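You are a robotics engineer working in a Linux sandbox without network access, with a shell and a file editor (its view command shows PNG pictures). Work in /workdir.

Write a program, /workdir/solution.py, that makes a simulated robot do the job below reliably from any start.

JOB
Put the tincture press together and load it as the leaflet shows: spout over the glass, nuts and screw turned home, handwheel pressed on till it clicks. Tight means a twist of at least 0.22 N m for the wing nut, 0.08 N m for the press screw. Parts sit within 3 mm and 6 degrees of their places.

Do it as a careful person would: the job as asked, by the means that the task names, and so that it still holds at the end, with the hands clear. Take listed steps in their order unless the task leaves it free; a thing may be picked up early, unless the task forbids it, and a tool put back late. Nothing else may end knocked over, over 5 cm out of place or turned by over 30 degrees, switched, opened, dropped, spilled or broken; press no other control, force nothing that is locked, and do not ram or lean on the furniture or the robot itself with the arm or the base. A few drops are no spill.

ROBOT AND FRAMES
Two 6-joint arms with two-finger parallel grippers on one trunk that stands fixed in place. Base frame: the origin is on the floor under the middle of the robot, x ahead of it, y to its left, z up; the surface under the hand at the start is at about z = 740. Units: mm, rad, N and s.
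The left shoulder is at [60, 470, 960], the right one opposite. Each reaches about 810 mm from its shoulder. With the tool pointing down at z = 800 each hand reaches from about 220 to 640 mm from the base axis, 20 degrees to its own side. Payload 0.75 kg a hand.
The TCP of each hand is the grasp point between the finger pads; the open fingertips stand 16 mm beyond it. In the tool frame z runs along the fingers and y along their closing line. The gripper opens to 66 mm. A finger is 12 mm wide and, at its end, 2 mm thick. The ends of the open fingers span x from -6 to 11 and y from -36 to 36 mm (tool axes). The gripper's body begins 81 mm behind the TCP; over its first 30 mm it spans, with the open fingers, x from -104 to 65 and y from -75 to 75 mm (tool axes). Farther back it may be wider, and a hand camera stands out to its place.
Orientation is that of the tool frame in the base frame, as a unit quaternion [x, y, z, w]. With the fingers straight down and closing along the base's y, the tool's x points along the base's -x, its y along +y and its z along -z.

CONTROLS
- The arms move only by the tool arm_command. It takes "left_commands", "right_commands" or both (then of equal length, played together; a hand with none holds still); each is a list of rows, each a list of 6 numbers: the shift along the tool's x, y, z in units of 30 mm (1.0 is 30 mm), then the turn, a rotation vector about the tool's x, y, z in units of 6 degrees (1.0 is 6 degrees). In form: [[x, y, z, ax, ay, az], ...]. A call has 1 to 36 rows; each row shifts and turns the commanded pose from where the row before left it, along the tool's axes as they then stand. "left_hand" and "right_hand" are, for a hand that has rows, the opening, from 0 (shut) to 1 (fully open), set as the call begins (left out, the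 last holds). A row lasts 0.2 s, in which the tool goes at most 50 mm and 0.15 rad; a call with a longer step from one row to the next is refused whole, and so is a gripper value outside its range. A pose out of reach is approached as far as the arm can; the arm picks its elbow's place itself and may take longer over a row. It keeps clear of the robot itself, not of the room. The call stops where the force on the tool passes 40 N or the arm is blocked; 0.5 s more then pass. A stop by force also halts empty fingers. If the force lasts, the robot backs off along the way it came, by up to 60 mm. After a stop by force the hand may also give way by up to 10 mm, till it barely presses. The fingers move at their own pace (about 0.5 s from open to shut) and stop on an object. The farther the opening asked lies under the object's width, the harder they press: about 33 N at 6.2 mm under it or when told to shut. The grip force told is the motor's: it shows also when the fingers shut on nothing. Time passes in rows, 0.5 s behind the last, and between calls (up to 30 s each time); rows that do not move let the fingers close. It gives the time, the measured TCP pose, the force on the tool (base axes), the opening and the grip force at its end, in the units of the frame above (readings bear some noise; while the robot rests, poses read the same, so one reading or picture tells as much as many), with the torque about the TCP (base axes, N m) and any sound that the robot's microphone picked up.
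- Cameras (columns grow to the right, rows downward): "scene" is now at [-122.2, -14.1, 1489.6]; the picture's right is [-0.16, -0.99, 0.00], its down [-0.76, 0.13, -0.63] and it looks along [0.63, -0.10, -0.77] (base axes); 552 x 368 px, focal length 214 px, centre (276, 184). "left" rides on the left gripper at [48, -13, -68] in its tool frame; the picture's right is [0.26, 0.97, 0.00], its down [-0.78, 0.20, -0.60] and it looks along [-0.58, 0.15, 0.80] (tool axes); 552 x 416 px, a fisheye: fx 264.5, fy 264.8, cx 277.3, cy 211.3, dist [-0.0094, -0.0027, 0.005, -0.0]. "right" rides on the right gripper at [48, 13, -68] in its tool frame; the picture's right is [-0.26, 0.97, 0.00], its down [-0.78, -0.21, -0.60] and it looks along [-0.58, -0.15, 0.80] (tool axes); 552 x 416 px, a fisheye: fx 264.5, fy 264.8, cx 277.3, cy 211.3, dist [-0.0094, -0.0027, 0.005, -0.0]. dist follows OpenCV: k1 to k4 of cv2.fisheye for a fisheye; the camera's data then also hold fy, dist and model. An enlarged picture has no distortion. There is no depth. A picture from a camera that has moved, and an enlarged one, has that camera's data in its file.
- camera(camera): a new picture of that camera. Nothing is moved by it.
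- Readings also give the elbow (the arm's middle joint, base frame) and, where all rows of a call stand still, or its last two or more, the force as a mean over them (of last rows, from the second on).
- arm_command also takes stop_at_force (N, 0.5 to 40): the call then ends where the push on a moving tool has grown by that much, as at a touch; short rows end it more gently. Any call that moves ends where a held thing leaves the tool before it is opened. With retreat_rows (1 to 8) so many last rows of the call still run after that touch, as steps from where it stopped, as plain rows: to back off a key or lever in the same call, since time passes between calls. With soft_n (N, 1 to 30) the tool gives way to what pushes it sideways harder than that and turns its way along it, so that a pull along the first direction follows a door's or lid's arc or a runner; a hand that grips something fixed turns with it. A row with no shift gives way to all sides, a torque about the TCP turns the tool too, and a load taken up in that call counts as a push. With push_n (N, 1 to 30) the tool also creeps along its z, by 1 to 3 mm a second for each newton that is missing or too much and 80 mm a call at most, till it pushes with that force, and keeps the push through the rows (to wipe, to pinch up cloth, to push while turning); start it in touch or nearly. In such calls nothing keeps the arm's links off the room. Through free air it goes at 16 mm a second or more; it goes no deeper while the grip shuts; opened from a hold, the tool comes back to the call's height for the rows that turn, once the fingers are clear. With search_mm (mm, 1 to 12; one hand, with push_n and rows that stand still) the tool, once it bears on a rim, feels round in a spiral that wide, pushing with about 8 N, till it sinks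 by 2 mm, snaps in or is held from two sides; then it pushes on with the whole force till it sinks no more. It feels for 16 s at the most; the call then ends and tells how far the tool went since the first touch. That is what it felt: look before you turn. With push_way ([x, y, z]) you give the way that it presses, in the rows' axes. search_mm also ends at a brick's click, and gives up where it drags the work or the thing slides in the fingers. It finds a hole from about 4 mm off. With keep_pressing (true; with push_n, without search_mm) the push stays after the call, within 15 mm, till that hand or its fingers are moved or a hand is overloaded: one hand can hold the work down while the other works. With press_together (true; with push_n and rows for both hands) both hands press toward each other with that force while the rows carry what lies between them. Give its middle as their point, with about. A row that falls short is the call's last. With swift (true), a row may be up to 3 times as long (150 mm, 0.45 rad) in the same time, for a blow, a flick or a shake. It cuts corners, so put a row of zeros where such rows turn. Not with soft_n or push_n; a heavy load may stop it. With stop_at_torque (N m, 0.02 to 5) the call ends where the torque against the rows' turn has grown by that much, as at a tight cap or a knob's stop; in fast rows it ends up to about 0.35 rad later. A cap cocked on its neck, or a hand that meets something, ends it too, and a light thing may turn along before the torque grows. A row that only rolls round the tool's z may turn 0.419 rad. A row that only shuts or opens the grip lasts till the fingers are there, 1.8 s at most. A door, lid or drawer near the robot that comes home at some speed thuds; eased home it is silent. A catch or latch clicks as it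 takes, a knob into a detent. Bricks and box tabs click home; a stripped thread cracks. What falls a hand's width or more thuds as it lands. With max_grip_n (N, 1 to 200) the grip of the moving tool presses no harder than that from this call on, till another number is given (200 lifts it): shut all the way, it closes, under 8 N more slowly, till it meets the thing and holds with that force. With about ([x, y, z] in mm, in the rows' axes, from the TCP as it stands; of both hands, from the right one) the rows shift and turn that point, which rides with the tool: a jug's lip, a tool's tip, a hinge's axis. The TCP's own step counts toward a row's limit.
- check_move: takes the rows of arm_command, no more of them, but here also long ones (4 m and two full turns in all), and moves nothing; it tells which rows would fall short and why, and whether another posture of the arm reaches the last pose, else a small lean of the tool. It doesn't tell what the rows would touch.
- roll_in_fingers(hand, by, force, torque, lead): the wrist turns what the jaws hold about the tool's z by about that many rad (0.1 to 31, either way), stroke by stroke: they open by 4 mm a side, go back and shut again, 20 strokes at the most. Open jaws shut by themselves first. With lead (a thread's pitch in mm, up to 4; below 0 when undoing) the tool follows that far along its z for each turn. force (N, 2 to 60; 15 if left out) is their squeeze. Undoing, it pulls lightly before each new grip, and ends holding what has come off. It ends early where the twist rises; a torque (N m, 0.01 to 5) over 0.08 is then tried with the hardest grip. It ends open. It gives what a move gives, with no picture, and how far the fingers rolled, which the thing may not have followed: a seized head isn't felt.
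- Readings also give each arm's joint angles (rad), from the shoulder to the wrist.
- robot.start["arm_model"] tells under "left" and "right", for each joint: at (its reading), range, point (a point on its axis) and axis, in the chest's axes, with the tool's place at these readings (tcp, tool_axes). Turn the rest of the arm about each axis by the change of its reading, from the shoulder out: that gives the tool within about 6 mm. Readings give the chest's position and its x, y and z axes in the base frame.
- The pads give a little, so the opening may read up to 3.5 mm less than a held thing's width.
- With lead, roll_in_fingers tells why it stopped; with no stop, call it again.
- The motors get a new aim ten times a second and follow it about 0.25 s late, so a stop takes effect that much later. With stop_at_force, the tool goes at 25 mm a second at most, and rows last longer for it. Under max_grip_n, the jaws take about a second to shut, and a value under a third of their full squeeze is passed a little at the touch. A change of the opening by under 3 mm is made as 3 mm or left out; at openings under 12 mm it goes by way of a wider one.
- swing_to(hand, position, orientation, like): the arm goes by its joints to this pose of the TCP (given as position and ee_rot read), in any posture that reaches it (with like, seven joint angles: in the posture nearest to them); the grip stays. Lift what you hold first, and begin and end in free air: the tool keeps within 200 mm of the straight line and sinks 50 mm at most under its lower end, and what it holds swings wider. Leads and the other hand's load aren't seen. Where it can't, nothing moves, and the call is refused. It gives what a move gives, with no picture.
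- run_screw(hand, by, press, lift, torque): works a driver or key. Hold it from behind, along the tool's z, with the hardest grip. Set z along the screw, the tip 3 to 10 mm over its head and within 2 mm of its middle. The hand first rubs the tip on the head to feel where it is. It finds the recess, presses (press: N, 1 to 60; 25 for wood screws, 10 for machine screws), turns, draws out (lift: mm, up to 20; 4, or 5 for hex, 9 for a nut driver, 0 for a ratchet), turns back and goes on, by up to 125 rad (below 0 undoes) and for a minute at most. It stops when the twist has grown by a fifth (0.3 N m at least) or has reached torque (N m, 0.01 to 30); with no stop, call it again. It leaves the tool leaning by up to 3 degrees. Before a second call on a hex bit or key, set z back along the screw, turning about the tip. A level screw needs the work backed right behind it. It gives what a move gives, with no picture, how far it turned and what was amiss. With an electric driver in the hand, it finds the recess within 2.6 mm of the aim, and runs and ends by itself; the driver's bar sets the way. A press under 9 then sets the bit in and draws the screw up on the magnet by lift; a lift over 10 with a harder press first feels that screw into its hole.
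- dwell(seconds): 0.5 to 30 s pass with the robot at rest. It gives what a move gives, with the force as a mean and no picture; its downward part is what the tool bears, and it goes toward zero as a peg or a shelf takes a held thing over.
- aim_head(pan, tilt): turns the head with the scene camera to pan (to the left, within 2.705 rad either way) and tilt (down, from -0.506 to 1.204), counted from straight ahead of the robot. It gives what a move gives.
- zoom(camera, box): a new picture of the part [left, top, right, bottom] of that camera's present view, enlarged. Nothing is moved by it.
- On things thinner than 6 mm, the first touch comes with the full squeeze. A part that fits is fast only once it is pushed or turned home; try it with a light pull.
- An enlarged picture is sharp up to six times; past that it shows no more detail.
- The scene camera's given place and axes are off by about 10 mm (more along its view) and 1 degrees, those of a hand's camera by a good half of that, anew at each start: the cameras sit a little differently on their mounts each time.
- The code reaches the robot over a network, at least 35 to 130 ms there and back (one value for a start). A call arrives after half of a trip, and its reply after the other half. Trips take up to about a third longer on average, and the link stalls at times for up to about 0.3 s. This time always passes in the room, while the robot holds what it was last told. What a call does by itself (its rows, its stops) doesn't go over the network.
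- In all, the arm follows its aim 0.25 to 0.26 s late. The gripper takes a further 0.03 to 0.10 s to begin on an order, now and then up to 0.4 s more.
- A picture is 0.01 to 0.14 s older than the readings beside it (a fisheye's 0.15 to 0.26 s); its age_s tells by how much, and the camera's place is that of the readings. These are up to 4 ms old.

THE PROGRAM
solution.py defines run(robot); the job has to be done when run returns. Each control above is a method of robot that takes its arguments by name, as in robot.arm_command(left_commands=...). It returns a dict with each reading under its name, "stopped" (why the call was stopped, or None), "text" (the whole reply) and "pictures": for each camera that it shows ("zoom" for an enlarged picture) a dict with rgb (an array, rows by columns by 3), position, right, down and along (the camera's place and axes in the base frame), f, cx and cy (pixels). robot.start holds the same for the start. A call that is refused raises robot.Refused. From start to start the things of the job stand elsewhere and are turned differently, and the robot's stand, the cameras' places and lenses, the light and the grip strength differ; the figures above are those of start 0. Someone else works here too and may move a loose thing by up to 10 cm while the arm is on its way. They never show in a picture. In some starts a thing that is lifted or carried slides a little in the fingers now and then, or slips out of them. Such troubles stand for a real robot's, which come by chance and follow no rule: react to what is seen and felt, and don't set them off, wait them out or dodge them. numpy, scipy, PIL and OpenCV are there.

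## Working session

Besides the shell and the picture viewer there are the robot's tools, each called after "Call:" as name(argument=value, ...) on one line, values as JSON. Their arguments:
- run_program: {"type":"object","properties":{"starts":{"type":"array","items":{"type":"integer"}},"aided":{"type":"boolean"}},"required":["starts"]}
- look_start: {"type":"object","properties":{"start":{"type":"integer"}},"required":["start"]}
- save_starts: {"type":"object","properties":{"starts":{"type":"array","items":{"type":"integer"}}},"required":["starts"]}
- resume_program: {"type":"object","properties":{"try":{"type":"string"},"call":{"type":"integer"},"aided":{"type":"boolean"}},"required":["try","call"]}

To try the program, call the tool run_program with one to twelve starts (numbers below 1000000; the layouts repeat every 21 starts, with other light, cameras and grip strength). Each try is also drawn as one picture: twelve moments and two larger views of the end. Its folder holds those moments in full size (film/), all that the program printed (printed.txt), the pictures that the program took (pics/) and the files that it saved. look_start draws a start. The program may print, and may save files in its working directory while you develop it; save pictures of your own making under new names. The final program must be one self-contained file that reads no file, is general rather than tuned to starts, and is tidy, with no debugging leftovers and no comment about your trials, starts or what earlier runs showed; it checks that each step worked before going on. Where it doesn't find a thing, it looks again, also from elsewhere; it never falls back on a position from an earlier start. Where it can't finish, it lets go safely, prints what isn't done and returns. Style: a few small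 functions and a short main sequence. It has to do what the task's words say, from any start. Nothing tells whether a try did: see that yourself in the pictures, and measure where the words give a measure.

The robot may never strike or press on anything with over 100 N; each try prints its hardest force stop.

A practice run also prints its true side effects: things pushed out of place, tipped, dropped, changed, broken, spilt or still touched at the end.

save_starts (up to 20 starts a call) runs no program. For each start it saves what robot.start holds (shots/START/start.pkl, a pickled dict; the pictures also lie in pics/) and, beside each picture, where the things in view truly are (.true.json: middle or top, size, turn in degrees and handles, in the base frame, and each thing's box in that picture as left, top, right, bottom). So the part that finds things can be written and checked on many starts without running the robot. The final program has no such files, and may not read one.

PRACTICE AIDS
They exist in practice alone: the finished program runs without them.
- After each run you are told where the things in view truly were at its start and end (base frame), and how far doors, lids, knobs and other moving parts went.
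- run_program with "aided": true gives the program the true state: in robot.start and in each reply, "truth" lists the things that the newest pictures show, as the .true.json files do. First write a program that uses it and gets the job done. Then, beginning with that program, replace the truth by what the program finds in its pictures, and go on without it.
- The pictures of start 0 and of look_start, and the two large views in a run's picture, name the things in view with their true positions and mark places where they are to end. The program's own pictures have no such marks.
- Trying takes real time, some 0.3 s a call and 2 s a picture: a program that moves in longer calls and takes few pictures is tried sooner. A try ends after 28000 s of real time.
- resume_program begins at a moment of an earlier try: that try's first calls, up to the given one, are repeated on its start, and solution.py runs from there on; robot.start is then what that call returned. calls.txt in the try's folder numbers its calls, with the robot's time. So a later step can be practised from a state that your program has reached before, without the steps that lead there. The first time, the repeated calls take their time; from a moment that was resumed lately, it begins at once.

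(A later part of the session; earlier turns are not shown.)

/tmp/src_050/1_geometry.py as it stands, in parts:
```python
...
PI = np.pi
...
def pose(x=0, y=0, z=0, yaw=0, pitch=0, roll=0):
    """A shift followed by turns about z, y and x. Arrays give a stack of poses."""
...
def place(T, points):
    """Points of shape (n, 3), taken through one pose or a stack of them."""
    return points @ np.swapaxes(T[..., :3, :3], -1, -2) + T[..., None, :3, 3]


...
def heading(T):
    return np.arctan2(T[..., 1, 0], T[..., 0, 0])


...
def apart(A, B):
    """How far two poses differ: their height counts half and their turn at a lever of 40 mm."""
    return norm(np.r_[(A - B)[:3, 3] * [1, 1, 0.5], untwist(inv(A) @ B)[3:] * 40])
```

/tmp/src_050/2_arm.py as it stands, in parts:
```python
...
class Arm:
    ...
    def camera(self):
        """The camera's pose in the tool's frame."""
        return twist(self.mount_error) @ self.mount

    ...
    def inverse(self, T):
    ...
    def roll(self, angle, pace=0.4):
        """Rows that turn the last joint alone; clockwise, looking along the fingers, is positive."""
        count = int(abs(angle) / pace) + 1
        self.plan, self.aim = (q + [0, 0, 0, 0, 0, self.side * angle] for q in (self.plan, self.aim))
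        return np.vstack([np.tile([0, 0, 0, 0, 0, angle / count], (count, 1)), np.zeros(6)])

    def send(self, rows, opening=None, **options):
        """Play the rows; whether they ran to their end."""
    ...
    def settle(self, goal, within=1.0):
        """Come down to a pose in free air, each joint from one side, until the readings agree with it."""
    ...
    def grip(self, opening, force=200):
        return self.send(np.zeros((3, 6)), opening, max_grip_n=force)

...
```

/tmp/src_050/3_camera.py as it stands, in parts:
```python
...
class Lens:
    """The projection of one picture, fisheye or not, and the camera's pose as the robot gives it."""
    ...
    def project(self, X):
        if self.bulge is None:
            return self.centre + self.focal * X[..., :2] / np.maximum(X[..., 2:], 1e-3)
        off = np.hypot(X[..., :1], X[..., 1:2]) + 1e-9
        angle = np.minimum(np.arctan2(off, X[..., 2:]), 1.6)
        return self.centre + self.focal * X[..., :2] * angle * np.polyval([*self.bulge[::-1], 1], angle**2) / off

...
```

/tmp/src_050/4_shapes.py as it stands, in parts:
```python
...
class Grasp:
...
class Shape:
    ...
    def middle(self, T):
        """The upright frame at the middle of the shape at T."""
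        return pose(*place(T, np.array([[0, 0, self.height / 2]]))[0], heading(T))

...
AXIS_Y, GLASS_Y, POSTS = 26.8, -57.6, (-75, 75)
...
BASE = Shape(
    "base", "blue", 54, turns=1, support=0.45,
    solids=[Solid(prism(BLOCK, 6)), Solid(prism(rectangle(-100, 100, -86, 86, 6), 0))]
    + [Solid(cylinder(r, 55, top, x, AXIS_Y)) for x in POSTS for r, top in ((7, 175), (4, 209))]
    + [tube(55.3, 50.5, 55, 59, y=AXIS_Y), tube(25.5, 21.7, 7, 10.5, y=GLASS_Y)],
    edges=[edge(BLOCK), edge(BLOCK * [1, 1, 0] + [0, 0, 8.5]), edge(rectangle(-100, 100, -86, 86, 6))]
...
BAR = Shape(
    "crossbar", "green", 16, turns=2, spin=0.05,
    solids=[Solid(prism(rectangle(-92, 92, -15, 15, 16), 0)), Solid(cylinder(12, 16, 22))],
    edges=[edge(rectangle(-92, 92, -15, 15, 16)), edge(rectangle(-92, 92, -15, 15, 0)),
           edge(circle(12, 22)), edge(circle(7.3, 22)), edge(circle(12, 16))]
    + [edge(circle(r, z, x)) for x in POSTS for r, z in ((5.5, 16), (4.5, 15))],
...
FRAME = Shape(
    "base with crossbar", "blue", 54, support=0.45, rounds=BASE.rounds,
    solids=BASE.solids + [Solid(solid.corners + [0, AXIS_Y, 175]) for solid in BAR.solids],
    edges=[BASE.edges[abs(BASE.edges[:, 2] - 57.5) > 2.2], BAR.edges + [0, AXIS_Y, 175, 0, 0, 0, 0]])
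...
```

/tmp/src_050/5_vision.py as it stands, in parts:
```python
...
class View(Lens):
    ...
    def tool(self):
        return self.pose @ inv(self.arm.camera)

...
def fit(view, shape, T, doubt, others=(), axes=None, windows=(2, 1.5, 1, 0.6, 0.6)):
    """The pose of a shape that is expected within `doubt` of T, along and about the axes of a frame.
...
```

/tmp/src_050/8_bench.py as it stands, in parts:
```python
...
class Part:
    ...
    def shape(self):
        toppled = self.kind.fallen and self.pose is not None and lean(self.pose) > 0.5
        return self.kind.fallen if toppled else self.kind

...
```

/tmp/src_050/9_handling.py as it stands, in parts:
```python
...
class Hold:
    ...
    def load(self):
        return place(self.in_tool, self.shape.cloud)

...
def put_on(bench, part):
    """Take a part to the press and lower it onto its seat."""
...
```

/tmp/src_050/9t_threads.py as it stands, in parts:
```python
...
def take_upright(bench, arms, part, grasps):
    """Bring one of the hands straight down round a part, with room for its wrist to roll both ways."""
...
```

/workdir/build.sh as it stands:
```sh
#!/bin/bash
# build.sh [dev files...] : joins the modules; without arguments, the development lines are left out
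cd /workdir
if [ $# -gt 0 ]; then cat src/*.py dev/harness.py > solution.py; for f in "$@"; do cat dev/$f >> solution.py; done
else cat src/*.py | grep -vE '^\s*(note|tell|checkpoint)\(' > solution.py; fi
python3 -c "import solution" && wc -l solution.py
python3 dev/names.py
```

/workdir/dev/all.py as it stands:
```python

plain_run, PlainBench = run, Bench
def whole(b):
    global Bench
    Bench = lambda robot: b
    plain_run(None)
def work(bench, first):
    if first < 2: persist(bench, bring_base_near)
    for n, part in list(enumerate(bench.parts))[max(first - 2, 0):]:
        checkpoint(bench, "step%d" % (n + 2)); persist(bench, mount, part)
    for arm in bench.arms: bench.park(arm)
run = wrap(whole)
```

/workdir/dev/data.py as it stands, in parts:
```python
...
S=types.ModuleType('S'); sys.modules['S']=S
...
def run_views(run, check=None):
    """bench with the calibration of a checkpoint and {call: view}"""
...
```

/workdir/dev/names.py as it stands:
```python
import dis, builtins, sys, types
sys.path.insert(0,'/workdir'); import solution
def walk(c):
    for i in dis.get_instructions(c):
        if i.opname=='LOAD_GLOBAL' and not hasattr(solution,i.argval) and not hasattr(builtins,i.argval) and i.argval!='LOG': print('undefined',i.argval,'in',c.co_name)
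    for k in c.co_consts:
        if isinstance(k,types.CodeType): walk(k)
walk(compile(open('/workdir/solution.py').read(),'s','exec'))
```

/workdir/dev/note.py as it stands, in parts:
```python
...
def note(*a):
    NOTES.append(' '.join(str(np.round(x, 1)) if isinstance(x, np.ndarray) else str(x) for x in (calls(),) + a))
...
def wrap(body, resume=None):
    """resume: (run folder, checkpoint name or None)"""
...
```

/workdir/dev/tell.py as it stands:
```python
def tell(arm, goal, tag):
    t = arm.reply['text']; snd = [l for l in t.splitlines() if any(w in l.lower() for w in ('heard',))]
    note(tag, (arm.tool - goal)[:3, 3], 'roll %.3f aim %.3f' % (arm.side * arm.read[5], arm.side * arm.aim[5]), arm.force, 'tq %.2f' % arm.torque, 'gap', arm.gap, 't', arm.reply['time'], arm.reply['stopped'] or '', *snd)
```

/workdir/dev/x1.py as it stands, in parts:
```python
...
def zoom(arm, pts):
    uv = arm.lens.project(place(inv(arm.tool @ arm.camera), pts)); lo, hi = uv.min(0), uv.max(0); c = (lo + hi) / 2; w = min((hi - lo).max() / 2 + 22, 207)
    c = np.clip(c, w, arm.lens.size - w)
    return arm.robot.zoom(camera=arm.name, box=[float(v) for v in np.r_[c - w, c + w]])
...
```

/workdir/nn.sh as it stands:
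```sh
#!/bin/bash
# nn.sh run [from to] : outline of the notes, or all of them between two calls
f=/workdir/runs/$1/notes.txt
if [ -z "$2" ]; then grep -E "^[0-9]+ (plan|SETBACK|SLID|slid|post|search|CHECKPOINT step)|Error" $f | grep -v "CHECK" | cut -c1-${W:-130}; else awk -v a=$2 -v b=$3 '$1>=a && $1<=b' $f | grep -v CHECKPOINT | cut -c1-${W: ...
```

```bash
cd /workdir; cat dev/data.py; cat dev/mv.py; grep -E "measure base|CHECKPOINT" runs/050_start256/notes.txt | awk '$1>350' | cut -c1-110
```

```text
import sys, pickle, json, glob, os, time
sys.path.insert(0,'/workdir')
import numpy as np, cv2
from PIL import Image
import types
S=types.ModuleType('S'); sys.modules['S']=S
exec(compile(''.join(open(f).read() for f in sorted(glob.glob('/workdir/src/*.py'))),'S','exec'),S.__dict__)
from S import *
np.set_printoptions(precision=2, suppress=True, linewidth=220)
def picture(f):
    p=json.load(open(f.replace('.png','.json'))); p['rgb']=np.array(Image.open(f).convert('RGB')); return p
class Stub: pass
def load_run(run):
    """arms, views (with .file, .call) of a logged run"""
    log=pickle.load(open(run+'/log.pkl','rb')); r=Stub()
    if log[0][0]=='start': r.start=dict(log[0][2]); log=log[1:]
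    else: r.start=pickle.load(open('/workdir/shots/%s/start.pkl'%run.split('start')[-1],'rb'))
    r.start['pictures']={h:picture(f'{run}/pics/000_{h}.png') for h in ('left','right')}
    arms={h:Arm(r,h) for h in ('left','right')}
    files=[f for f in sorted(glob.glob(run+'/pics/*.png'),key=lambda f:int(os.path.basename(f).split('_')[0])) if '/000_' not in f]; views=[]; k=0
    for i,(name,kw,out) in enumerate(log):
        if 'left_position' in out:
            for a in arms.values(): a.take(out)
        if name in('camera','zoom'):
            if kw['camera']!='scene':
                v=View(arms[kw['camera']],picture(files[k])); v.file=files[k]; v.call=i+1; v.truth=out.get('truth'); views.append(v)
            k+=1
    return arms,views,log
def truths(s):
    T=[]
    for c in ('scene','left','right'):
        for t in json.load(open(f'/workdir/shots/{s}/pics/000_{c}.true.json'))['things']:
            if not any(u['name']==t['name'] and u['centre']==t['centre'] for u in T): T.append(t)
    return T
KEY={'base':'BASE','glass':'GLASS','pan':'PAN','disc':'DISC','sleeve':'SLEEVE','bundle':'BUNDLE','plate':'PLATE','crossbar':'BAR','nut':'NUT','screw':'SCREW','handwheel':'WHEEL','holder':'HOLDER'}
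def true_pose(t):
    k=KEY.get(t['name'].split()[-1])
    if not k: return None,None
    sh=getattr(S,k); T=pose(*t['centre'][:2],TABLE,np.radians(t['yaw']))
    if k=='PAN': T=T@pose(y=18)
    if k=='NUT': T=T@LYING
    if k=='SCREW': T=T@pose(z=8)
    return sh,T
def overlay(v,items,scale=1.0,gamma=0.8):
    im=cv2.resize((255*v.rgb**gamma).astype(np.uint8),None,fx=scale,fy=scale,interpolation=cv2.INTER_CUBIC)
    for i,(sh,T) in enumerate(items):
        _,uv,_=v.outline(sh,T,[o for j,o in enumerate(items) if j!=i])
        for u in uv: cv2.circle(im,tuple(np.round(((u+.5)*scale-.5)*16).astype(int).tolist()),18,[(255,0,255),(0,255,0),(0,255,255),(255,255,0)][i%4],-1,cv2.LINE_AA,4)
    return im
def sheet(ims,cols,out='/workdir/pics/a.png'):
    h=max(i.shape[0] for i in ims); w=max(i.shape[1] for i in ims); R=-(-len(ims)//cols); o=np.zeros((R*h,cols*w,3),np.uint8)
    for k,i in enumerate(ims):
        if i.ndim==2: i=np.dstack([i]*3)
        o[k//cols*h:k//cols*h+i.shape[0],k%cols*w:k%cols*w+i.shape[1]]=i
    Image.fromarray(o).save(out)
STARTS=[0,2,3,4,5,7,9,11,13,14,15,17]
S.pickle=pickle; exec(open('/workdir/dev/note.py').read(),S.__dict__); DEG=S.DEG
def load_bench(run, check=None):
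    whole=pickle.load(open('/workdir/runs/%s/state.pkl'%run,'rb')); st=whole['checks'][check] if check else whole
    r=Stub(); r.start=whole['origin']; b=Bench(r); S.restore(b,st)
    for a in b.arms: a.read=a.plan
    return b
def true_bench(s):
    r=Stub(); r.start=pickle.load(open('/workdir/shots/%s/start.pkl'%s,'rb')); b=Bench(r)
    for t in truths(s):
        sh,T=true_pose(t)
        for p in b.everything:
            if p.shape is sh and p.lost: b.put(p,T); break
    if b.holder.lost and not b.screw.lost: b.put(b.holder,b.screw.pose@pose(z=-8))
    if b.screw.lost and not b.holder.lost: b.put(b.screw,b.holder.pose@pose(z=8))
    m=min(p.corners[:,0].min() for p in b.everything if not p.lost)
    b.inside=np.float32(MAP_X-max(e for e in (170,206,256,264) if e<=m+(4 if e<260 else -25))); b.mark_out()
    return b
S.note=lambda *a: print(*[np.round(x,1) if isinstance(x,np.ndarray) else x for x in a]); S.checkpoint=lambda *a: None
def run_views(run, check=None):
    """bench with the calibration of a checkpoint and {call: view}"""
    b=load_bench(run,check); R='/workdir/runs/'+run; log=pickle.load(open(R+'/log.pkl','rb')); off=pickle.load(open(R+'/state.pkl','rb'))['call']-(len(log)-1)
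    files=iter(f for f in sorted(glob.glob(R+'/pics/*.png'),key=lambda f:int(os.path.basename(f).split('_')[0])) if '/000_' not in f); todo={}; last=log[0][2]
    for i,(name,kw,out) in enumerate(log):
        if 'left_position' in out: last=out
        if name in('camera','zoom'): todo[i+off]=(kw['camera'],next(files),last)
    def get(c):
        cam,f,state=todo[c]; a=b.arms[cam=='right']; a.take(state); return View(a,picture(f))
    get.calls=list(todo); return b,get
# mv.py run:call,call run:call ... : pictures of several runs
from data import *
ims=[]; H=int(os.environ.get('H',300))
for arg in sys.argv[1:]:
    run,cs=arg.split(':'); b,get=run_views(run)
    for c in map(int,cs.split(',')):
        k=max(k for k in get.calls if k<=c); im=(255*get(k).rgb**float(os.environ.get('G',.8))).astype(np.uint8)
        im=im[:,(im.shape[1]-im.shape[0])//2:][:,:im.shape[0]] if os.environ.get('SQ','1')=='1' else im
        im=cv2.resize(im,None,fx=H/im.shape[0],fy=H/im.shape[0],interpolation=cv2.INTER_AREA); cv2.putText(im,'%s %d'%(run.split('start')[1],k),(4,16),0,.55,(255,255,0),1); ims.append(im)
sheet(ims,int(os.environ.get('C',5)))
351 measure base left 0.85 [ 0.2  0.2  0.  -0.   0.  -0. ] 
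356 measure base left 0.85 [-0.  -0.2 -0.3 -0.   0.   0.2] 
362 measure base left 0.81 [ 0.1 -0.2  0.1 -0.3 -0.2 -0.3] 
363 CHECKPOINT sleeve on
363 CHECKPOINT step6
373 CHECKPOINT bundle held
377 measure base left 0.81 [ 0.1 -0.7 -0.8  0.2 -0.1  0.1] 
380 measure base left 0.86 [-0.1  0.8  0.5  0.1 -0.1  0. ] 
386 measure base left 0.89 [ 0.2 -0.2  0.  -0.1 -0.1 -0.2] 
387 CHECKPOINT bundle on
387 CHECKPOINT step7
398 CHECKPOINT plate held
402 measure base right 0.86 [ 0.2 -0.3 -0.1 -0.1  0.4  0.2] 
406 measure base right 0.84 [-0.3 -0.  -0.2 -0.   0.1 -0. ] 
412 measure base right 0.83 [-0.2 -0.1 -0.  -0.1  0.1  0.2] 
413 CHECKPOINT plate on
413 CHECKPOINT step8
424 CHECKPOINT crossbar held
427 measure base left 0.83 [-0.1  0.2 -0.7  0.1 -0.  -0.1] 
433 measure base left 0.81 [ 0.3 -0.1 -0.5 -0.  -0.1 -0. ] 
441 measure base left 0.82 [-0.1  0.2  1.5  0.  -0.2 -0.2] 
442 CHECKPOINT crossbar on
442 CHECKPOINT step9
455 CHECKPOINT wing nut held
458 measure base left 0.76 [ 0.   0.7 -0.   0.1  0.2 -0.2] 
461 measure base left 0.77 [ 0.4 -0.1  0.1 -0.1 -0.   0.1] 
468 measure base left 0.79 [-0.4  0.1 -0.1  0.   0.   0.1] 
469 CHECKPOINT wing nut on
578 measure base left 0.81 [-0.2 -0.2 -0.1 -0.1 -0.2 -0.1] 
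579 CHECKPOINT step10
590 CHECKPOINT wing nut held
593 measure base left 0.89 [ 0.2 -0.7  0.3 -0.1  0.1 -0. ] 
599 measure base left 0.90 [-0.2 -0.2  0.1  0.  -0.  -0.1] 
606 measure base left 0.89 [ 0.1  0.3  1.3  0.  -0.   0.1] 
607 CHECKPOINT wing nut on
718 measure base left 0.81 [-0.   0.1 -1.5  0.1  0.2  0.1] 
719 CHECKPOINT step11
730 CHECKPOINT press screw held
733 measure base right 0.77 [ 1.1  0.4 -0.1  0.  -0.1  0.2] 
738 measure base right 0.75 [ 1.1  0.1  0.5  0.  -0.3  0.2] 
747 measure base right 0.77 [ 0.5  0.2  0.2  0.  -0.   0. ] 
748 CHECKPOINT press screw on
798 measure base left 0.83 [-2.4 -0.8 -0.7  0.1  0.5 -0.4] 
799 CHECKPOINT step12
801 measure base left 0.83 [-0.7  0.1  0.2 -0.1 -0.  -0. ] 
831 CHECKPOINT handwheel held
834 measure base left 0.75 [ 0.3 -0.7 -0.5 -0.   0.   0.2] 
840 measure base left 0.72 [-0.1 -0.1 -0.3 -0.   0.1  0.1] 
845 measure base left 0.77 [ 0.2  0.5  0.9  0.2 -0.2 -0.2] 
846 CHECKPOINT handwheel on
```

```bash
cd /workdir/dev; cat > t60.py <<'EOF'
from data import *
import re
S.note=lambda *a:None
for run in sys.argv[1:]:
    b,get=run_views(run); notes=open('/workdir/runs/%s/notes.txt'%run).read().splitlines()
    whole=pickle.load(open('/workdir/runs/%s/state.pkl'%run,'rb')); ch=whole['checks']
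    out=[]; stage=''; on=False; B0=b.base.pose
    for l in notes:
        w=l.split()
        if len(w)>2 and w[1]=='CHECKPOINT':
            stage=' '.join(w[2:]); on|=stage=='pan on'
        if on and len(w)>2 and w[1]=='measure' and w[2]=='base':
            c=int(w[0]); v=get(max(k for k in get.calls if k<=c))
            done=[n for n,key in ((1,'pan on'),(2,'disc on'),(3,'sleeve on'),(5,'plate on'),(6,'crossbar on')) if ch[key]['call']<=c+1]
            things=[(b.parts[n].shape,B0@b.parts[n].seat) for n in done]
            T,s=fit(v,FRAME if 6 in done else BASE,B0,[3,3,3,.008,.008,.02],[t for t in things if t[0] is not BAR],windows=(3,2,1.5,1,1))
            res=[]
            for n in (1,3,5):
                if n in done:
                    p=b.parts[n]; oth=[(b.parts[m].shape,T@b.parts[m].seat) for m in done if m!=n]+[(BASE,T)]
                    P,sp=fit(v,p.shape,T@p.seat,[2,2,.2,.001,.001,0],oth,windows=(2,1.5,1,.6))
                    res.append('%s %5.1f %5.1f (%.2f)'%(p.shape.name,*p.shape.middle(inv(T)@P)[:2,3],sp) if False else '%s %5.1f %5.1f (%.2f)'%(p.shape.name,*(p.shape.middle(inv(T)@P)[:2,3]-[0,AXIS_Y]),sp))
            print(run[-3:],c,v.arm.name[0],'%-16s %.2f'%(stage,s),' | '.join(res))
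EOF
timeout 500 python3 t60.py 050_start256 050_start254
```

```text
256 320 l disc held        0.78 pan   0.3  -0.6 (0.87)
256 324 l disc held        0.82 pan   0.5  -0.5 (0.95)
256 330 l disc held        0.86 pan  -0.3   0.6 (0.85)
256 345 l sleeve held      0.73 pan  -0.3   0.6 (0.74)
256 351 l sleeve held      0.74 pan  -0.3   0.6 (0.72)
256 356 l sleeve held      0.71 pan  -0.4   0.5 (0.70)
256 362 l sleeve held      0.79 pan  -0.3   0.5 (0.90) | sleeve   0.6   0.3 (0.86)
256 377 l bundle held      0.66 pan  -0.4   0.5 (0.69) | sleeve   3.2  -1.8 (0.41)
256 380 l bundle held      0.74 pan  -0.3   0.5 (0.70) | sleeve   0.7   0.9 (0.59)
256 386 l bundle held      0.88 pan  -0.4   0.4 (0.80) | sleeve   0.6   0.6 (0.82)
256 402 r plate held       0.86 pan  -0.3   0.3 (0.74) | sleeve   2.4   0.8 (0.29)
256 406 r plate held       0.84 pan  -0.1   0.3 (0.84) | sleeve   1.4   2.0 (0.37)
256 412 r plate held       0.83 pan   0.3   0.2 (0.92) | sleeve   1.4  -0.2 (0.60) | plate   0.3   0.0 (0.86)
256 427 l crossbar held    0.31 pan  -0.8   0.1 (0.55) | sleeve   0.7   0.7 (0.19) | plate  -0.5  -0.3 (0.06)
256 433 l crossbar held    0.35 pan  -0.8   0.4 (0.45) | sleeve  -0.1   0.8 (0.24) | plate  -0.8  -5.4 (0.15)
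256 441 l crossbar held    0.81 pan  -0.5  -0.0 (0.85) | sleeve   0.0  -0.0 (0.69) | plate   0.0   0.0 (0.00)
256 458 l wing nut held    0.75 pan   0.5   0.1 (0.79) | sleeve   0.1   0.4 (0.73) | plate  -0.0  -0.2 (0.08)
256 461 l wing nut held    0.71 pan   0.8  -0.2 (0.78) | sleeve   0.8   0.2 (0.70) | plate  -0.0  -0.0 (0.00)
256 468 l wing nut held    0.76 pan   0.7   0.1 (0.71) | sleeve   0.9   0.2 (0.60) | plate  -0.1   0.3 (0.04)
256 578 l wing nut on      0.75 pan   0.2   0.5 (0.55) | sleeve  -2.0   3.0 (0.62) | plate   0.0   0.0 (0.00)
256 593 l wing nut held    0.77 pan  -0.6   0.6 (0.57) | sleeve   0.2   1.4 (0.71) | plate   0.7   0.3 (0.24)
256 599 l wing nut held    0.75 pan  -0.7   0.5 (0.55) | sleeve   0.4   1.5 (0.80) | plate  -0.0   0.0 (0.00)
256 606 l wing nut held    0.78 pan  -0.5   0.6 (0.88) | sleeve   0.4   1.4 (0.73) | plate   0.1   0.2 (0.20)
256 718 l wing nut on      0.76 pan  -0.5   0.7 (0.84) | sleeve   0.6   1.6 (0.89) | plate   0.2  -0.2 (0.00)
256 733 r press screw held 0.69 pan  -0.4   0.6 (0.44) | sleeve   0.4   1.3 (0.72) | plate  -1.1   0.6 (0.12)
256 738 r press screw held 0.65 pan  -1.1   0.5 (0.36) | sleeve  -0.0   1.2 (0.64) | plate  -3.0  -0.1 (0.60)
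256 747 r press screw held 0.69 pan  -1.0   0.5 (0.32) | sleeve  -0.1   1.1 (0.68) | plate  -2.7   0.0 (0.52)
256 798 l press screw on   0.71 pan   0.2   0.7 (0.79) | sleeve  -3.1   3.1 (0.61) | plate  -0.5  -0.2 (0.60)
256 801 l step12           0.67 pan  -0.1   0.7 (0.84) | sleeve   0.4   1.7 (0.57) | plate   0.2   2.1 (0.44)
256 834 l handwheel held   0.67 pan   0.1   0.9 (0.98) | sleeve  -0.6   5.4 (0.41) | plate   0.0   0.7 (0.61)
256 840 l handwheel held   0.64 pan   0.2   1.0 (1.00) | sleeve   0.7   1.2 (0.65) | plate   0.6   1.4 (0.55)
256 845 l handwheel held   0.65 pan   0.3   0.6 (0.89) | sleeve  -0.3   6.1 (0.62) | plate  -1.2   1.6 (0.71)
254 427 l disc held        0.73 pan   0.5   0.3 (0.73)
254 433 l disc held        0.77 pan   0.4   0.3 (0.87)
254 439 l disc held        0.81 pan  -0.0   0.3 (0.86)
254 452 l sleeve held      0.84 pan   0.2   0.3 (0.87)
254 456 l sleeve held      0.80 pan   0.1   0.2 (0.87)
254 462 l sleeve held      0.87 pan   0.1   0.2 (0.89) | sleeve  -0.9  -0.1 (0.80)
254 475 l bundle held      0.75 pan   0.2   0.4 (0.83) | sleeve  -0.7  -0.1 (0.31)
254 478 l bundle held      0.77 pan   0.2   0.3 (0.80) | sleeve  -5.6   1.0 (0.46)
254 484 l bundle held      0.91 pan   0.2   0.5 (0.82) | sleeve  -0.5   0.2 (0.84)
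254 498 l plate held       0.81 pan   0.2   0.4 (0.78) | sleeve  -0.6   0.4 (0.47)
254 504 l plate held       0.88 pan   0.2   0.4 (0.80) | sleeve  -0.6   0.2 (0.63)
254 510 l plate held       0.89 pan   0.2   0.4 (0.90) | sleeve  -0.2  -0.1 (0.65) | plate  -0.4  -0.5 (0.81)
254 526 r crossbar held    0.27 pan   2.2  -1.6 (0.32) | sleeve  -0.5   1.0 (0.38) | plate   1.0   1.1 (0.26)
254 532 r crossbar held    0.32 pan  -1.2   2.9 (0.33) | sleeve  -0.1  -0.1 (0.20) | plate  -1.1   2.4 (0.29)
254 541 r crossbar held    0.84 pan   0.0   0.1 (1.00) | sleeve  -0.1  -0.3 (0.68) | plate   0.0   0.0 (0.00)
254 557 r wing nut held    0.82 pan  -0.3  -0.0 (0.96) | sleeve  -0.5  -0.3 (0.86) | plate   0.0   0.0 (0.00)
254 560 r wing nut held    0.75 pan  -0.3  -0.1 (0.94) | sleeve  -0.5  -0.2 (0.94) | plate  -0.3   0.4 (0.12)
254 566 r wing nut held    0.83 pan  -0.3  -0.1 (0.94) | sleeve  -0.4  -0.3 (0.68) | plate  -0.2  -0.1 (0.08)
254 677 r wing nut on      0.82 pan  -0.1   1.1 (0.99) | sleeve   2.5  -0.3 (0.71) | plate   0.2  -0.2 (0.32)
254 692 l wing nut held    0.84 pan   0.2   0.8 (0.99) | sleeve  -0.2   1.8 (0.87) | plate  -0.4   2.1 (0.47)
254 697 l wing nut held    0.81 pan   0.1   0.9 (0.97) | sleeve  -0.3   1.9 (0.89) | plate   2.1   1.4 (0.71)
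254 704 l wing nut held    0.75 pan   0.2   0.9 (0.97) | sleeve  -0.1   1.8 (0.91) | plate  -0.5  -0.8 (0.48)
254 819 l wing nut on      0.79 pan   1.0   1.6 (1.00) | sleeve   0.9   2.1 (0.89) | plate  -1.4   1.8 (0.52)
254 835 r press screw held 0.69 pan   0.1   1.7 (0.98) | sleeve   0.1   1.8 (0.82) | plate   0.2   2.3 (0.68)
254 839 r press screw held 0.69 pan  -0.1   1.3 (1.00) | sleeve   0.1   1.6 (0.78) | plate  -0.0   2.1 (0.64)
254 848 r press screw held 0.70 pan   0.1   1.1 (1.00) | sleeve   0.2   1.4 (0.78) | plate  -0.3   1.9 (0.30)
254 893 l press screw on   0.61 pan   0.1   1.2 (0.83) | sleeve  -0.4  -2.1 (0.72) | plate   0.2   1.9 (0.44)
254 896 l step12           0.74 pan   0.1   1.0 (0.92) | sleeve   0.3   1.5 (0.40) | plate  -0.1  -0.4 (0.12)
254 913 r handwheel held   0.78 pan   0.6   0.5 (0.36) | sleeve   0.5   1.3 (0.85) | plate  -0.0   1.8 (0.89)
254 917 r handwheel held   0.79 pan   0.5   0.6 (0.44) | sleeve   0.5   1.3 (0.88) | plate  -0.0   1.8 (0.90)
254 922 r handwheel held   0.71 pan   0.6   0.4 (0.52) | sleeve   0.5   1.3 (0.44) | plate  -0.1   1.8 (0.87)
```

```bash
cd /workdir; python3 - <<'EOF'
import json,glob
seen=set()
for f in glob.glob('shots/*/pics/*.true.json'):
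    d=json.load(open(f))
    for k in d:
        if k not in('time_s','things'): print(f,k,d[k])
    for t in d['things']:
        key=(t['name'],tuple(t['size']),tuple(k for k in t if k not in('name','size')))
        if key not in seen: seen.add(key); print(key[:2],[ (k,t[k]) for k in t if k not in ('name','size','centre','yaw','tilt','foot_top_z','box')])
EOF
./nn.sh 050_start254 560 680
```

```text
('tincture press base', (200.0, 172.0, 209.0)) []
('dram glass', (42.0, 42.0, 44.0)) []
('spouted drip pan', (100.0, 136.0, 18.0)) []
('grooved drain disc', (58.0, 58.0, 10.0)) []
('perforated sleeve', (66.0, 66.0, 65.0)) []
('muslin herb bundle', (54.0, 54.0, 40.0)) []
('black press plate', (58.0, 58.0, 34.0)) []
('green crossbar', (184.0, 30.0, 22.0)) []
('wing nut', (40.0, 17.0, 22.0)) []
('wing nut', (40.0, 17.0, 22.0)) []
('press screw', (22.0, 25.0, 110.0)) []
('red handwheel', (58.0, 58.0, 20.0)) []
('press screw holder', (60.0, 60.0, 40.0)) []
('tincture press leaflet', (420.0, 193.0, 265.0)) []
('grooved drain disc', (58.0, 58.0, 10.0)) []
('perforated sleeve', (66.0, 66.0, 65.0)) []
('muslin herb bundle', (54.0, 54.0, 40.0)) []
('red handwheel', (58.0, 58.0, 20.0)) []
('press screw', (22.0, 25.0, 110.0)) []
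('green crossbar', (184.0, 30.0, 22.0)) []
('press screw holder', (60.0, 60.0, 40.0)) []
('dram glass', (42.0, 42.0, 44.0)) []
('spouted drip pan', (100.0, 136.0, 18.0)) []
560 measure base right 0.81 [ 0.1 -0.1  0.2 -0.   0.  -0.1] 
560 off [-0.4 -0.8 -1.4 -0.2 -0.1  0. ]
561 depth 9.6 [ 1.9 -0.4 10.4] [1.4 3.1 6.9]
562 depth 5.5 [ 2.1 -0.6 10.4] [ 1.3  3.4 11. ]
566 measure base right 0.88 [-0.5  0.3  0.9  0.1 -0.2 -0.2] 
567 measure wing nut right 0.66 [ 1.9  1.2 -1.8 -0.3  0.5  0.5] 
567 SITS wing nut [ 0.9 -2.4  1.2  0. ] 8.6
567 SITS wing nut [ 0.9 -2.4  1.2  0. ] 8.6
569 measure wing nut right 0.71 [ 0.1  1.  -1.   0.4 -0.3 -0.2] 
571 measure wing nut right 0.75 [-0.1  0.4 -0.9  0.2 -0.1  0.2] 
572 at [ 0.8  1.1  2.5 -0.1 -0.   0.3] [ 7.7 10.7  0.7]
573 turn 0 [-0.1  1.6  4.1] roll 1.998 aim 2.010 [7.1 8.3 0.1] tq 0.09 gap 38.7 t 1435.5 
579 turn 1 [-0.3  0.8  4.4] roll 1.997 aim 2.006 [ 9.2 10.8  1. ] tq 0.09 gap 38.7 t 1454.8 
581 turn 2 [ 0.6 -0.1  5.1] roll 1.991 aim 2.006 [ 2.9  4.  -0.3] tq 0.11 gap 38.7 t 1465.8 
584 turn 3 [0.6 0.1 3.8] roll 1.993 aim 2.006 [4.8 6.5 0.3] tq 0.10 gap 38.7 t 1477.3 
586 turn 4 [-0.1  1.1  3.3] roll 1.995 aim 2.006 [ 9.5 12.   2.8] tq 0.07 gap 38.7 t 1487.3 
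588 turn 5 [-0.3  0.7  3.3] roll 1.998 aim 2.006 [ 1.8  0.7 -0.5] tq 0.09 gap 38.7 t 1497.7 
590 turn 6 [ 0.4 -0.1  2.9] roll 1.995 aim 2.006 [-4.2 -7.3 -2.2] tq 0.10 gap 38.7 t 1507.6 
592 turn 7 [-0.   0.8  4.1] roll 1.995 aim 2.006 [ 0.4 -1.1 -0.2] tq 0.10 gap 38.7 t 1518.6 
595 turn 8 [ 0.5  0.1 -0.8] roll 1.995 aim 2.006 [3.4 2.  4.2] tq 0.11 gap 38.7 t 1530.5 
597 turn 9 [-0.1  0.7 -2.3] roll 1.998 aim 2.006 [ 2.  -0.1  2.1] tq 0.10 gap 38.7 t 1541.3 
600 turn 10 [ 0.7 -0.   0.2] roll 2.000 aim 2.006 [3.5 2.6 7. ] tq 0.09 gap 38.7 t 1553.1 
606 turn 11 [0.3 0.6 0.3] roll 1.998 aim 2.004 [2.3 1.3 4.6] tq 0.12 gap 38.7 t 1573.4 
610 turn 12 [ 0.2  0.3 -0.9] roll 1.990 aim 2.001 [4.7 3.8 3.3] tq 0.16 gap 38.7 t 1589.2 
612 turn 13 [ 0.2  1.1 -0.2] roll -1.114 aim -1.117 [3.9 6.1 2.8] tq -0.24 gap 38.7 t 1594.3 stopped in row 2 (right hand): the torque grew by the amo
613 more [362.5 -29.7 953.5] roll -1.114 aim -1.097 [4.  6.3 3.7] tq 0.15 gap 38.7 t 1595.7 
614 more [362.7 -29.6 953.5] roll -1.098 aim -1.077 [2.  0.2 1.7] tq 0.23 gap 38.7 t 1597.1 
615 more [362.7 -29.6 953.5] roll -1.077 aim -1.057 [1.7 2.1 1.2] tq 0.26 gap 38.7 t 1598.5 
616 more [362.7 -29.6 953.5] roll -1.056 aim -1.037 [4.4 6.  3.9] tq 0.26 gap 38.7 t 1599.8 
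622 measure wing nut right 0.72 [ 0.6 -0.6  0.6  0.1  0.  -0.4] 
624 measure wing nut right 0.72 [-0.5  0.2  0.4  0.1 -0.1  0.1] 
625 at [-0.1  1.2 -2.4 -0.2 -0.1 -0.1] [4.6 6.6 1.8]
627 more [364.8 -29.1 951. ] roll 0.527 aim 0.546 [4.4 3.1 2. ] tq 0.19 gap 15.8 t 1618.4 
628 more [365.3 -29.  952.1] roll 0.553 aim 0.566 [ 3.1  2.6 -0.3] tq 0.16 gap 15.8 t 1619.8 
629 more [365.1 -29.3 952.1] roll 0.567 aim 0.586 [-1.4 -4.2 -0.7] tq 0.17 gap 15.8 t 1621.2 
630 more [365.3 -29.  952.1] roll 0.595 aim 0.606 [4.6 5.7 3.7] tq 0.10 gap 15.8 t 1622.6 
631 more [365.1 -29.3 952.1] roll 0.611 aim 0.626 [1.4 0.9 0.2] tq 0.14 gap 15.6 t 1624.0 
632 more [365.5 -29.6 952.1] roll 0.630 aim 0.646 [-4.9 -9.4  0.1] tq 0.09 gap 15.6 t 1625.3 
633 more [365.  -29.5 951. ] roll 0.649 aim 0.666 [-0.5 -1.3  0.5] tq 0.10 gap 15.6 t 1626.7 
634 more [365.  -29.5 951. ] roll 0.670 aim 0.686 [ 2.1 -1.8  0.3] tq 0.09 gap 15.6 t 1628.1 
635 more [365.1 -29.6 951. ] roll 0.691 aim 0.706 [ 0.1 -2.3  0.1] tq 0.15 gap 15.4 t 1629.5 
636 more [365.2 -29.4 951. ] roll 0.712 aim 0.726 [3.4 2.2 2.2] tq 0.08 gap 15.4 t 1630.9 
637 more [365.2 -29.4 952.1] roll 0.735 aim 0.746 [ 0.6 -2.3  0.5] tq 0.09 gap 15.4 t 1632.2 
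638 more [365.5 -29.6 952.1] roll 0.759 aim 0.766 [3.3 3.1 2.2] tq 0.06 gap 15.4 t 1633.6 
639 more [365.5 -29.6 952.1] roll 0.773 aim 0.786 [4.  3.3 1.4] tq 0.02 gap 15.2 t 1635.0 
640 more [365.5 -29.6 952.1] roll 0.796 aim 0.806 [-1.9 -4.5  1.1] tq 0.03 gap 15.2 t 1636.4 
641 more [365.5 -29.6 952.1] roll 0.817 aim 0.826 [3.6 2.3 2.2] tq -0.02 gap 15.0 t 1637.8 
642 more [365.5 -29.6 952.1] roll 0.840 aim 0.846 [3.2 3.3 1.3] tq 0.02 gap 15.0 t 1639.1 
643 more [365.6 -29.9 951.8] roll 0.853 aim 0.866 [3.7 3.5 1.6] tq 0.04 gap 15.0 t 1640.5 
644 more [366.  -30.2 951.8] roll 0.873 aim 0.886 [3.4 3.1 2.4] tq 0.16 gap 15.0 t 1641.9 
645 more [365.4 -29.8 951.8] roll 0.894 aim 0.906 [ 2.   0.6 -0.1] tq 0.14 gap 14.7 t 1643.3 
646 more [365.4 -29.8 951.8] roll 0.913 aim 0.926 [2.9 0.3 0.5] tq 0.21 gap 14.7 t 1644.6 
647 more [365.6 -29.9 951.8] roll 0.932 aim 0.946 [2.2 1.3 0.4] tq 0.22 gap 15.0 t 1646.0 
648 more [366.  -30.2 951.7] roll 0.944 aim 0.966 [4.5 2.9 1.2] tq 0.24 gap 15.0 t 1647.4 
649 more [366.1 -30.7 951.7] roll 0.967 aim 0.986 [-1.4 -4.3 -0.2] tq 0.24 gap 15.0 t 1648.8 
650 more [365.4 -30.2 951.8] roll 0.988 aim 1.006 [-2.  -5.6  0.1] tq 0.31 gap 15.0 t 1650.2 
651 more [365.2 -30.1 951.2] roll 1.004 aim 1.026 [ 1.6 -1.3  0.6] tq 0.42 gap 15.0 t 1651.6 
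652 more [365.2 -30.1 951.1] roll 1.030 aim 1.046 [5.7 4.7 3.8] tq 0.34 gap 15.0 t 1653.0 
653 more [365.4 -30.2 951.2] roll 1.047 aim 1.066 [-2.2 -4.3 -0.6] tq 0.29 gap 15.0 t 1654.4 
654 more [365.  -30.4 951.1] roll 1.070 aim 1.086 [ 0.1 -2.8 -0.3] tq 0.33 gap 15.2 t 1655.8 
655 more [365.  -30.4 951.1] roll 1.084 aim 1.106 [3.4 2.4 1.3] tq 0.28 gap 15.2 t 1657.2 
656 more [365.2 -30.1 951.1] roll 1.107 aim 1.126 [2.2 2.3 1.5] tq 0.26 gap 15.2 t 1658.5 
657 more [365.2 -30.1 951.1] roll 1.129 aim 1.146 [5.1 3.4 3.7] tq 0.27 gap 15.4 t 1659.9 
658 more [365.  -30.5 950.5] roll 1.145 aim 1.166 [6.  6.6 4.7] tq 0.30 gap 15.4 t 1661.3 
659 more [365.5 -30.8 951.6] roll 1.168 aim 1.186 [ 1.9 -1.1  0.6] tq 0.25 gap 15.4 t 1662.7 
660 more [366.  -30.9 951.3] roll 1.189 aim 1.206 [6.3 6.7 6.1] tq 0.26 gap 15.4 t 1664.1 
661 more [365.2 -30.4 951.3] roll 1.208 aim 1.226 [-0.6 -3.6 -0.1] tq 0.31 gap 15.4 t 1665.5 
662 more [366.  -30.9 951.3] roll 1.229 aim 1.246 [ 1.4 -0.2  0.2] tq 0.27 gap 15.6 t 1666.8 
663 more [365.1 -30.3 951.3] roll 1.248 aim 1.266 [ 0.7 -3.   1.1] tq 0.29 gap 15.6 t 1668.2 
664 more [364.9 -30.6 951.3] roll 1.269 aim 1.286 [ 1.2 -3.7  0.5] tq 0.31 gap 15.6 t 1669.6 
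665 more [365.1 -30.3 952.4] roll 1.286 aim 1.306 [3.  1.7 1.3] tq 0.38 gap 15.8 t 1671.0 
666 more [364.9 -30.6 951.8] roll 1.306 aim 1.326 [4.6 3.1 3.6] tq 0.39 gap 15.8 t 1672.3 
667 more [364.9 -30.6 951.8] roll 1.326 aim 1.346 [3.  0.5 1. ] tq 0.37 gap 15.8 t 1673.7 
668 more [364.9 -30.6 951.8] roll 1.347 aim 1.366 [-0.9 -5.2 -0.8] tq 0.41 gap 15.8 t 1675.1 
669 more [364.9 -30.6 951.8] roll 1.367 aim 1.386 [-0.8 -5.3 -0.7] tq 0.40 gap 15.8 t 1676.5 
670 more [364.8 -31.  951.8] roll 1.388 aim 1.406 [ 2.  -0.1  0.3] tq 0.40 gap 15.8 t 1677.9 
671 more [364.8 -31.  951.8] roll 1.407 aim 1.426 [-1.9 -5.6  0. ] tq 0.47 gap 15.8 t 1679.2 
672 more [364.8 -31.  951.8] roll 1.422 aim 1.446 [-4.3 -9.8 -0.5] tq 0.46 gap 15.8 t 1680.6 
673 more [364.8 -31.  951.8] roll 1.442 aim 1.466 [ 0.6 -1.9  1.1] tq 0.58 gap 15.8 t 1682.0 
677 measure base right 0.86 [ 0.2  0.7 -0.8 -0.1  0.1 -0.2] 
678 measure wing nut right 0.75 [ -1.4   1.   -0.7  -0.5  -0.2 165.2] [74.7 70.8 66.5 30.4 26.1]
678 SITS wing nut [0.8 0.2 0.5 0. ] 0.2
678 SITS wing nut [0.8 0.2 0.5 0. ] 0.2
678 SITS wing nut [327.1 189.    0.2   0. ] -193.0
678 plan wing nut left [542.9 373.1] goal [336.9 118.  938.3] cost 0+1+0 tilt 0.00
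```

View /workdir/start0/pics/000_scene.png

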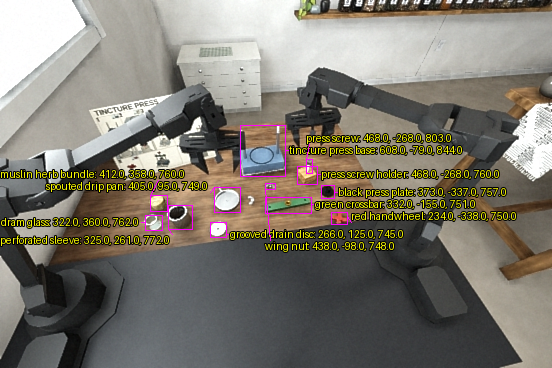

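```bash
cd /workdir; grep -n "CHECKPOINT wing nut on" runs/050_start254/notes.txt; sed -n '565,570p' runs/050_start254/calls.txt | cut -c1-150; python3 - <<'EOF'
import pickle
w=pickle.load(open('/workdir/runs/050_start254/state.pkl','rb')); print({k:v['call'] for k,v in w['checks'].items()})
EOF
cat dev/res.py
```

```text
376:567 CHECKPOINT wing nut on
474:705 CHECKPOINT wing nut on
565 1417.3 s arm_command
566 1417.3 s zoom
567 1417.9 s zoom
568 1425.2 s arm_command
569 1425.3 s zoom
570 1428.1 s arm_command
{'surveyed': 69, 'slide': 322, 'step2': 361, 'glass held': 370, 'glass on': 385, 'step3': 385, 'pan held': 396, 'pan on': 414, 'step4': 414, 'disc held': 423, 'disc on': 440, 'step5': 440, 'sleeve held': 449, 'sleeve on': 463, 'step6': 463, 'bundle held': 472, 'bundle on': 485, 'step7': 485, 'plate held': 495, 'plate on': 511, 'step8': 511, 'crossbar held': 523, 'crossbar on': 542, 'step9': 542, 'wing nut held': 689, 'wing nut on': 705, 'step10': 678, 'step11': 820, 'press screw held': 832, 'press screw on': 849, 'step12': 894, 'handwheel held': 910, 'handwheel on': 923}
def run(robot):
    if abs(robot.start['time'] - 2198.3) < 15: wrap(lambda b: work(b, 8), ('045_start76', None))(robot)
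    else: wrap(lambda b: work(b, 11), ('043_start70', None))(robot)
```

```bash
cd /workdir; cat > dev/res.py <<'EOF'
def experiment(bench):
    part = bench.parts[7]
    mid = (bench.base.pose @ pose(0, AXIS_Y, 115))[:3, 3]
    d = mid - [-122, -14, 1490]
    LOG.aim_head(pan=float(np.arctan2(d[1], d[0])), tilt=float(np.arctan2(-d[2], np.hypot(*d[:2]))))
    lens = Lens(LOG.camera(camera="scene")["pictures"]["scene"])
    u = lens.project(place(inv(lens.given), mid[None]))[0]
    def shot(tag):
        LOG.dwell(seconds=0.5)
        LOG.zoom(camera="scene", box=[u[0] - 46, u[1] - 36, u[0] + 46, u[1] + 36]); note("SHOT", tag)
    shot("before")
    put_on(bench, part); part.mounted = True
    shot("nut on")
    on_axis = [Grasp(pose(*-grasp.tool[:2, 3]) @ grasp.tool, grasp.width, grasp.opening) for grasp in part.shape.grasps if grasp.firm]
    arm, grasp = take_upright(bench, bench.arms, part, on_axis)
    for stroke, force in enumerate([200, 200, 200, 200, 4, 4, 4, 4, 2, 2, 7, 7]):
        shot("%d open %d" % (stroke, force))
        arm.grip(0, force); tell(arm, bench.base.pose @ part.seat @ grasp.tool, "shut %d" % stroke)
        shot("%d shut %d" % (stroke, force))
        angle, to_go = max(2 - arm.side * arm.plan[5], 0.1), (part.pose - bench.base.pose @ part.seat)[2, 3]
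        depth, share = np.clip(angle / (2 * PI) * part.pitch + (stroke == 0), 0, max(to_go, 0)), np.linspace(0, 1, 9)
        rows = arm.rows(arm.inverse(arm.planned @ pose(z=share * depth, yaw=share * angle)), turn=0.14)
        arm.send(rows)
        tell(arm, bench.base.pose @ part.seat @ grasp.tool, "turn %d" % stroke)
        shot("%d turned %d" % (stroke, force))
        turned = heading(inv(part.pose) @ arm.tool @ inv(grasp.tool))
        part.pose = part.pose @ pose(z=-depth, yaw=turned)
        arm.grip(grasp.opening)
        shot("%d opened %d" % (stroke, force))
        arm.send(arm.roll(-PI))
        if apart(arm.tool, arm.planned) > 1.5:
            arm.settle(arm.planned)
run = wrap(experiment, ('050_start254', 'step9'))
EOF
./build.sh note.py tell.py all.py res.py
```

```text
2088 solution.py
```

Call:
resume_program(try="050_start254", call=542)

```text
start 254: the program ran to its end; ended at 1755 s after 218 calls; force stops 0; side effects: none; picture: runs/051_start254/film.png
truly, at the start (base frame, mm): tincture press base middle [590.0, 25.0, 844.0], turned 105.0 degrees; dram glass middle [354.0, 24.0, 762.0], turned 57.0 degrees; spouted drip pan middle [617.0, 290.0, 749.0], turned -11.0 degrees; grooved drain disc middle [340.0, 332.0, 745.0], turned 64.0 degrees; perforated sleeve middle [432.0, 286.0, 772.0], turned -83.0 degrees; muslin herb bundle middle [395.0, 426.0, 760.0], turned -117.0 degrees; black press plate middle [405.0, 191.0, 757.0], turned -80.0 degrees; green crossbar middle [390.0, -330.0, 751.0], turned -150.0 degrees; wing nut middle [293.0, -157.0, 748.0], turned -3.0 degrees; wing nut middle [347.0, -123.0, 748.0], turned -81.0 degrees; press screw middle [596.0, -152.0, 803.0], turned -124.0 degrees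; red handwheel middle [435.0, -216.0, 750.0], turned 68.0 degrees; press screw holder middle [596.0, -153.0, 760.0], turned -124.0 degrees
truly, at the end (base frame, mm): tincture press base middle [394.0, 67.0, 844.0], turned 107.0 degrees; dram glass middle [450.0, 84.0, 770.0], turned 152.0 degrees; spouted drip pan middle [386.0, 64.0, 805.0], turned 106.0 degrees; grooved drain disc middle [369.0, 59.0, 805.0], turned -114.0 degrees; perforated sleeve middle [369.0, 59.0, 832.0], turned 9.0 degrees; muslin herb bundle middle [368.0, 60.0, 830.0], turned -57.0 degrees; black press plate middle [368.0, 58.0, 867.0], turned -112.0 degrees; green crossbar middle [369.0, 61.0, 926.0], turned 107.0 degrees; wing nut middle [533.0, 379.0, 751.0], turned 93.0 degrees; wing nut middle [391.0, -12.0, 946.0], turned -61.0 degrees; red handwheel middle [435.0, -216.0, 750.0], turned 68.0 degrees; press screw holder middle [596.0, -153.0, 760.0], turned -124.0 degrees
real 260 0 setbacks 233 MB
```

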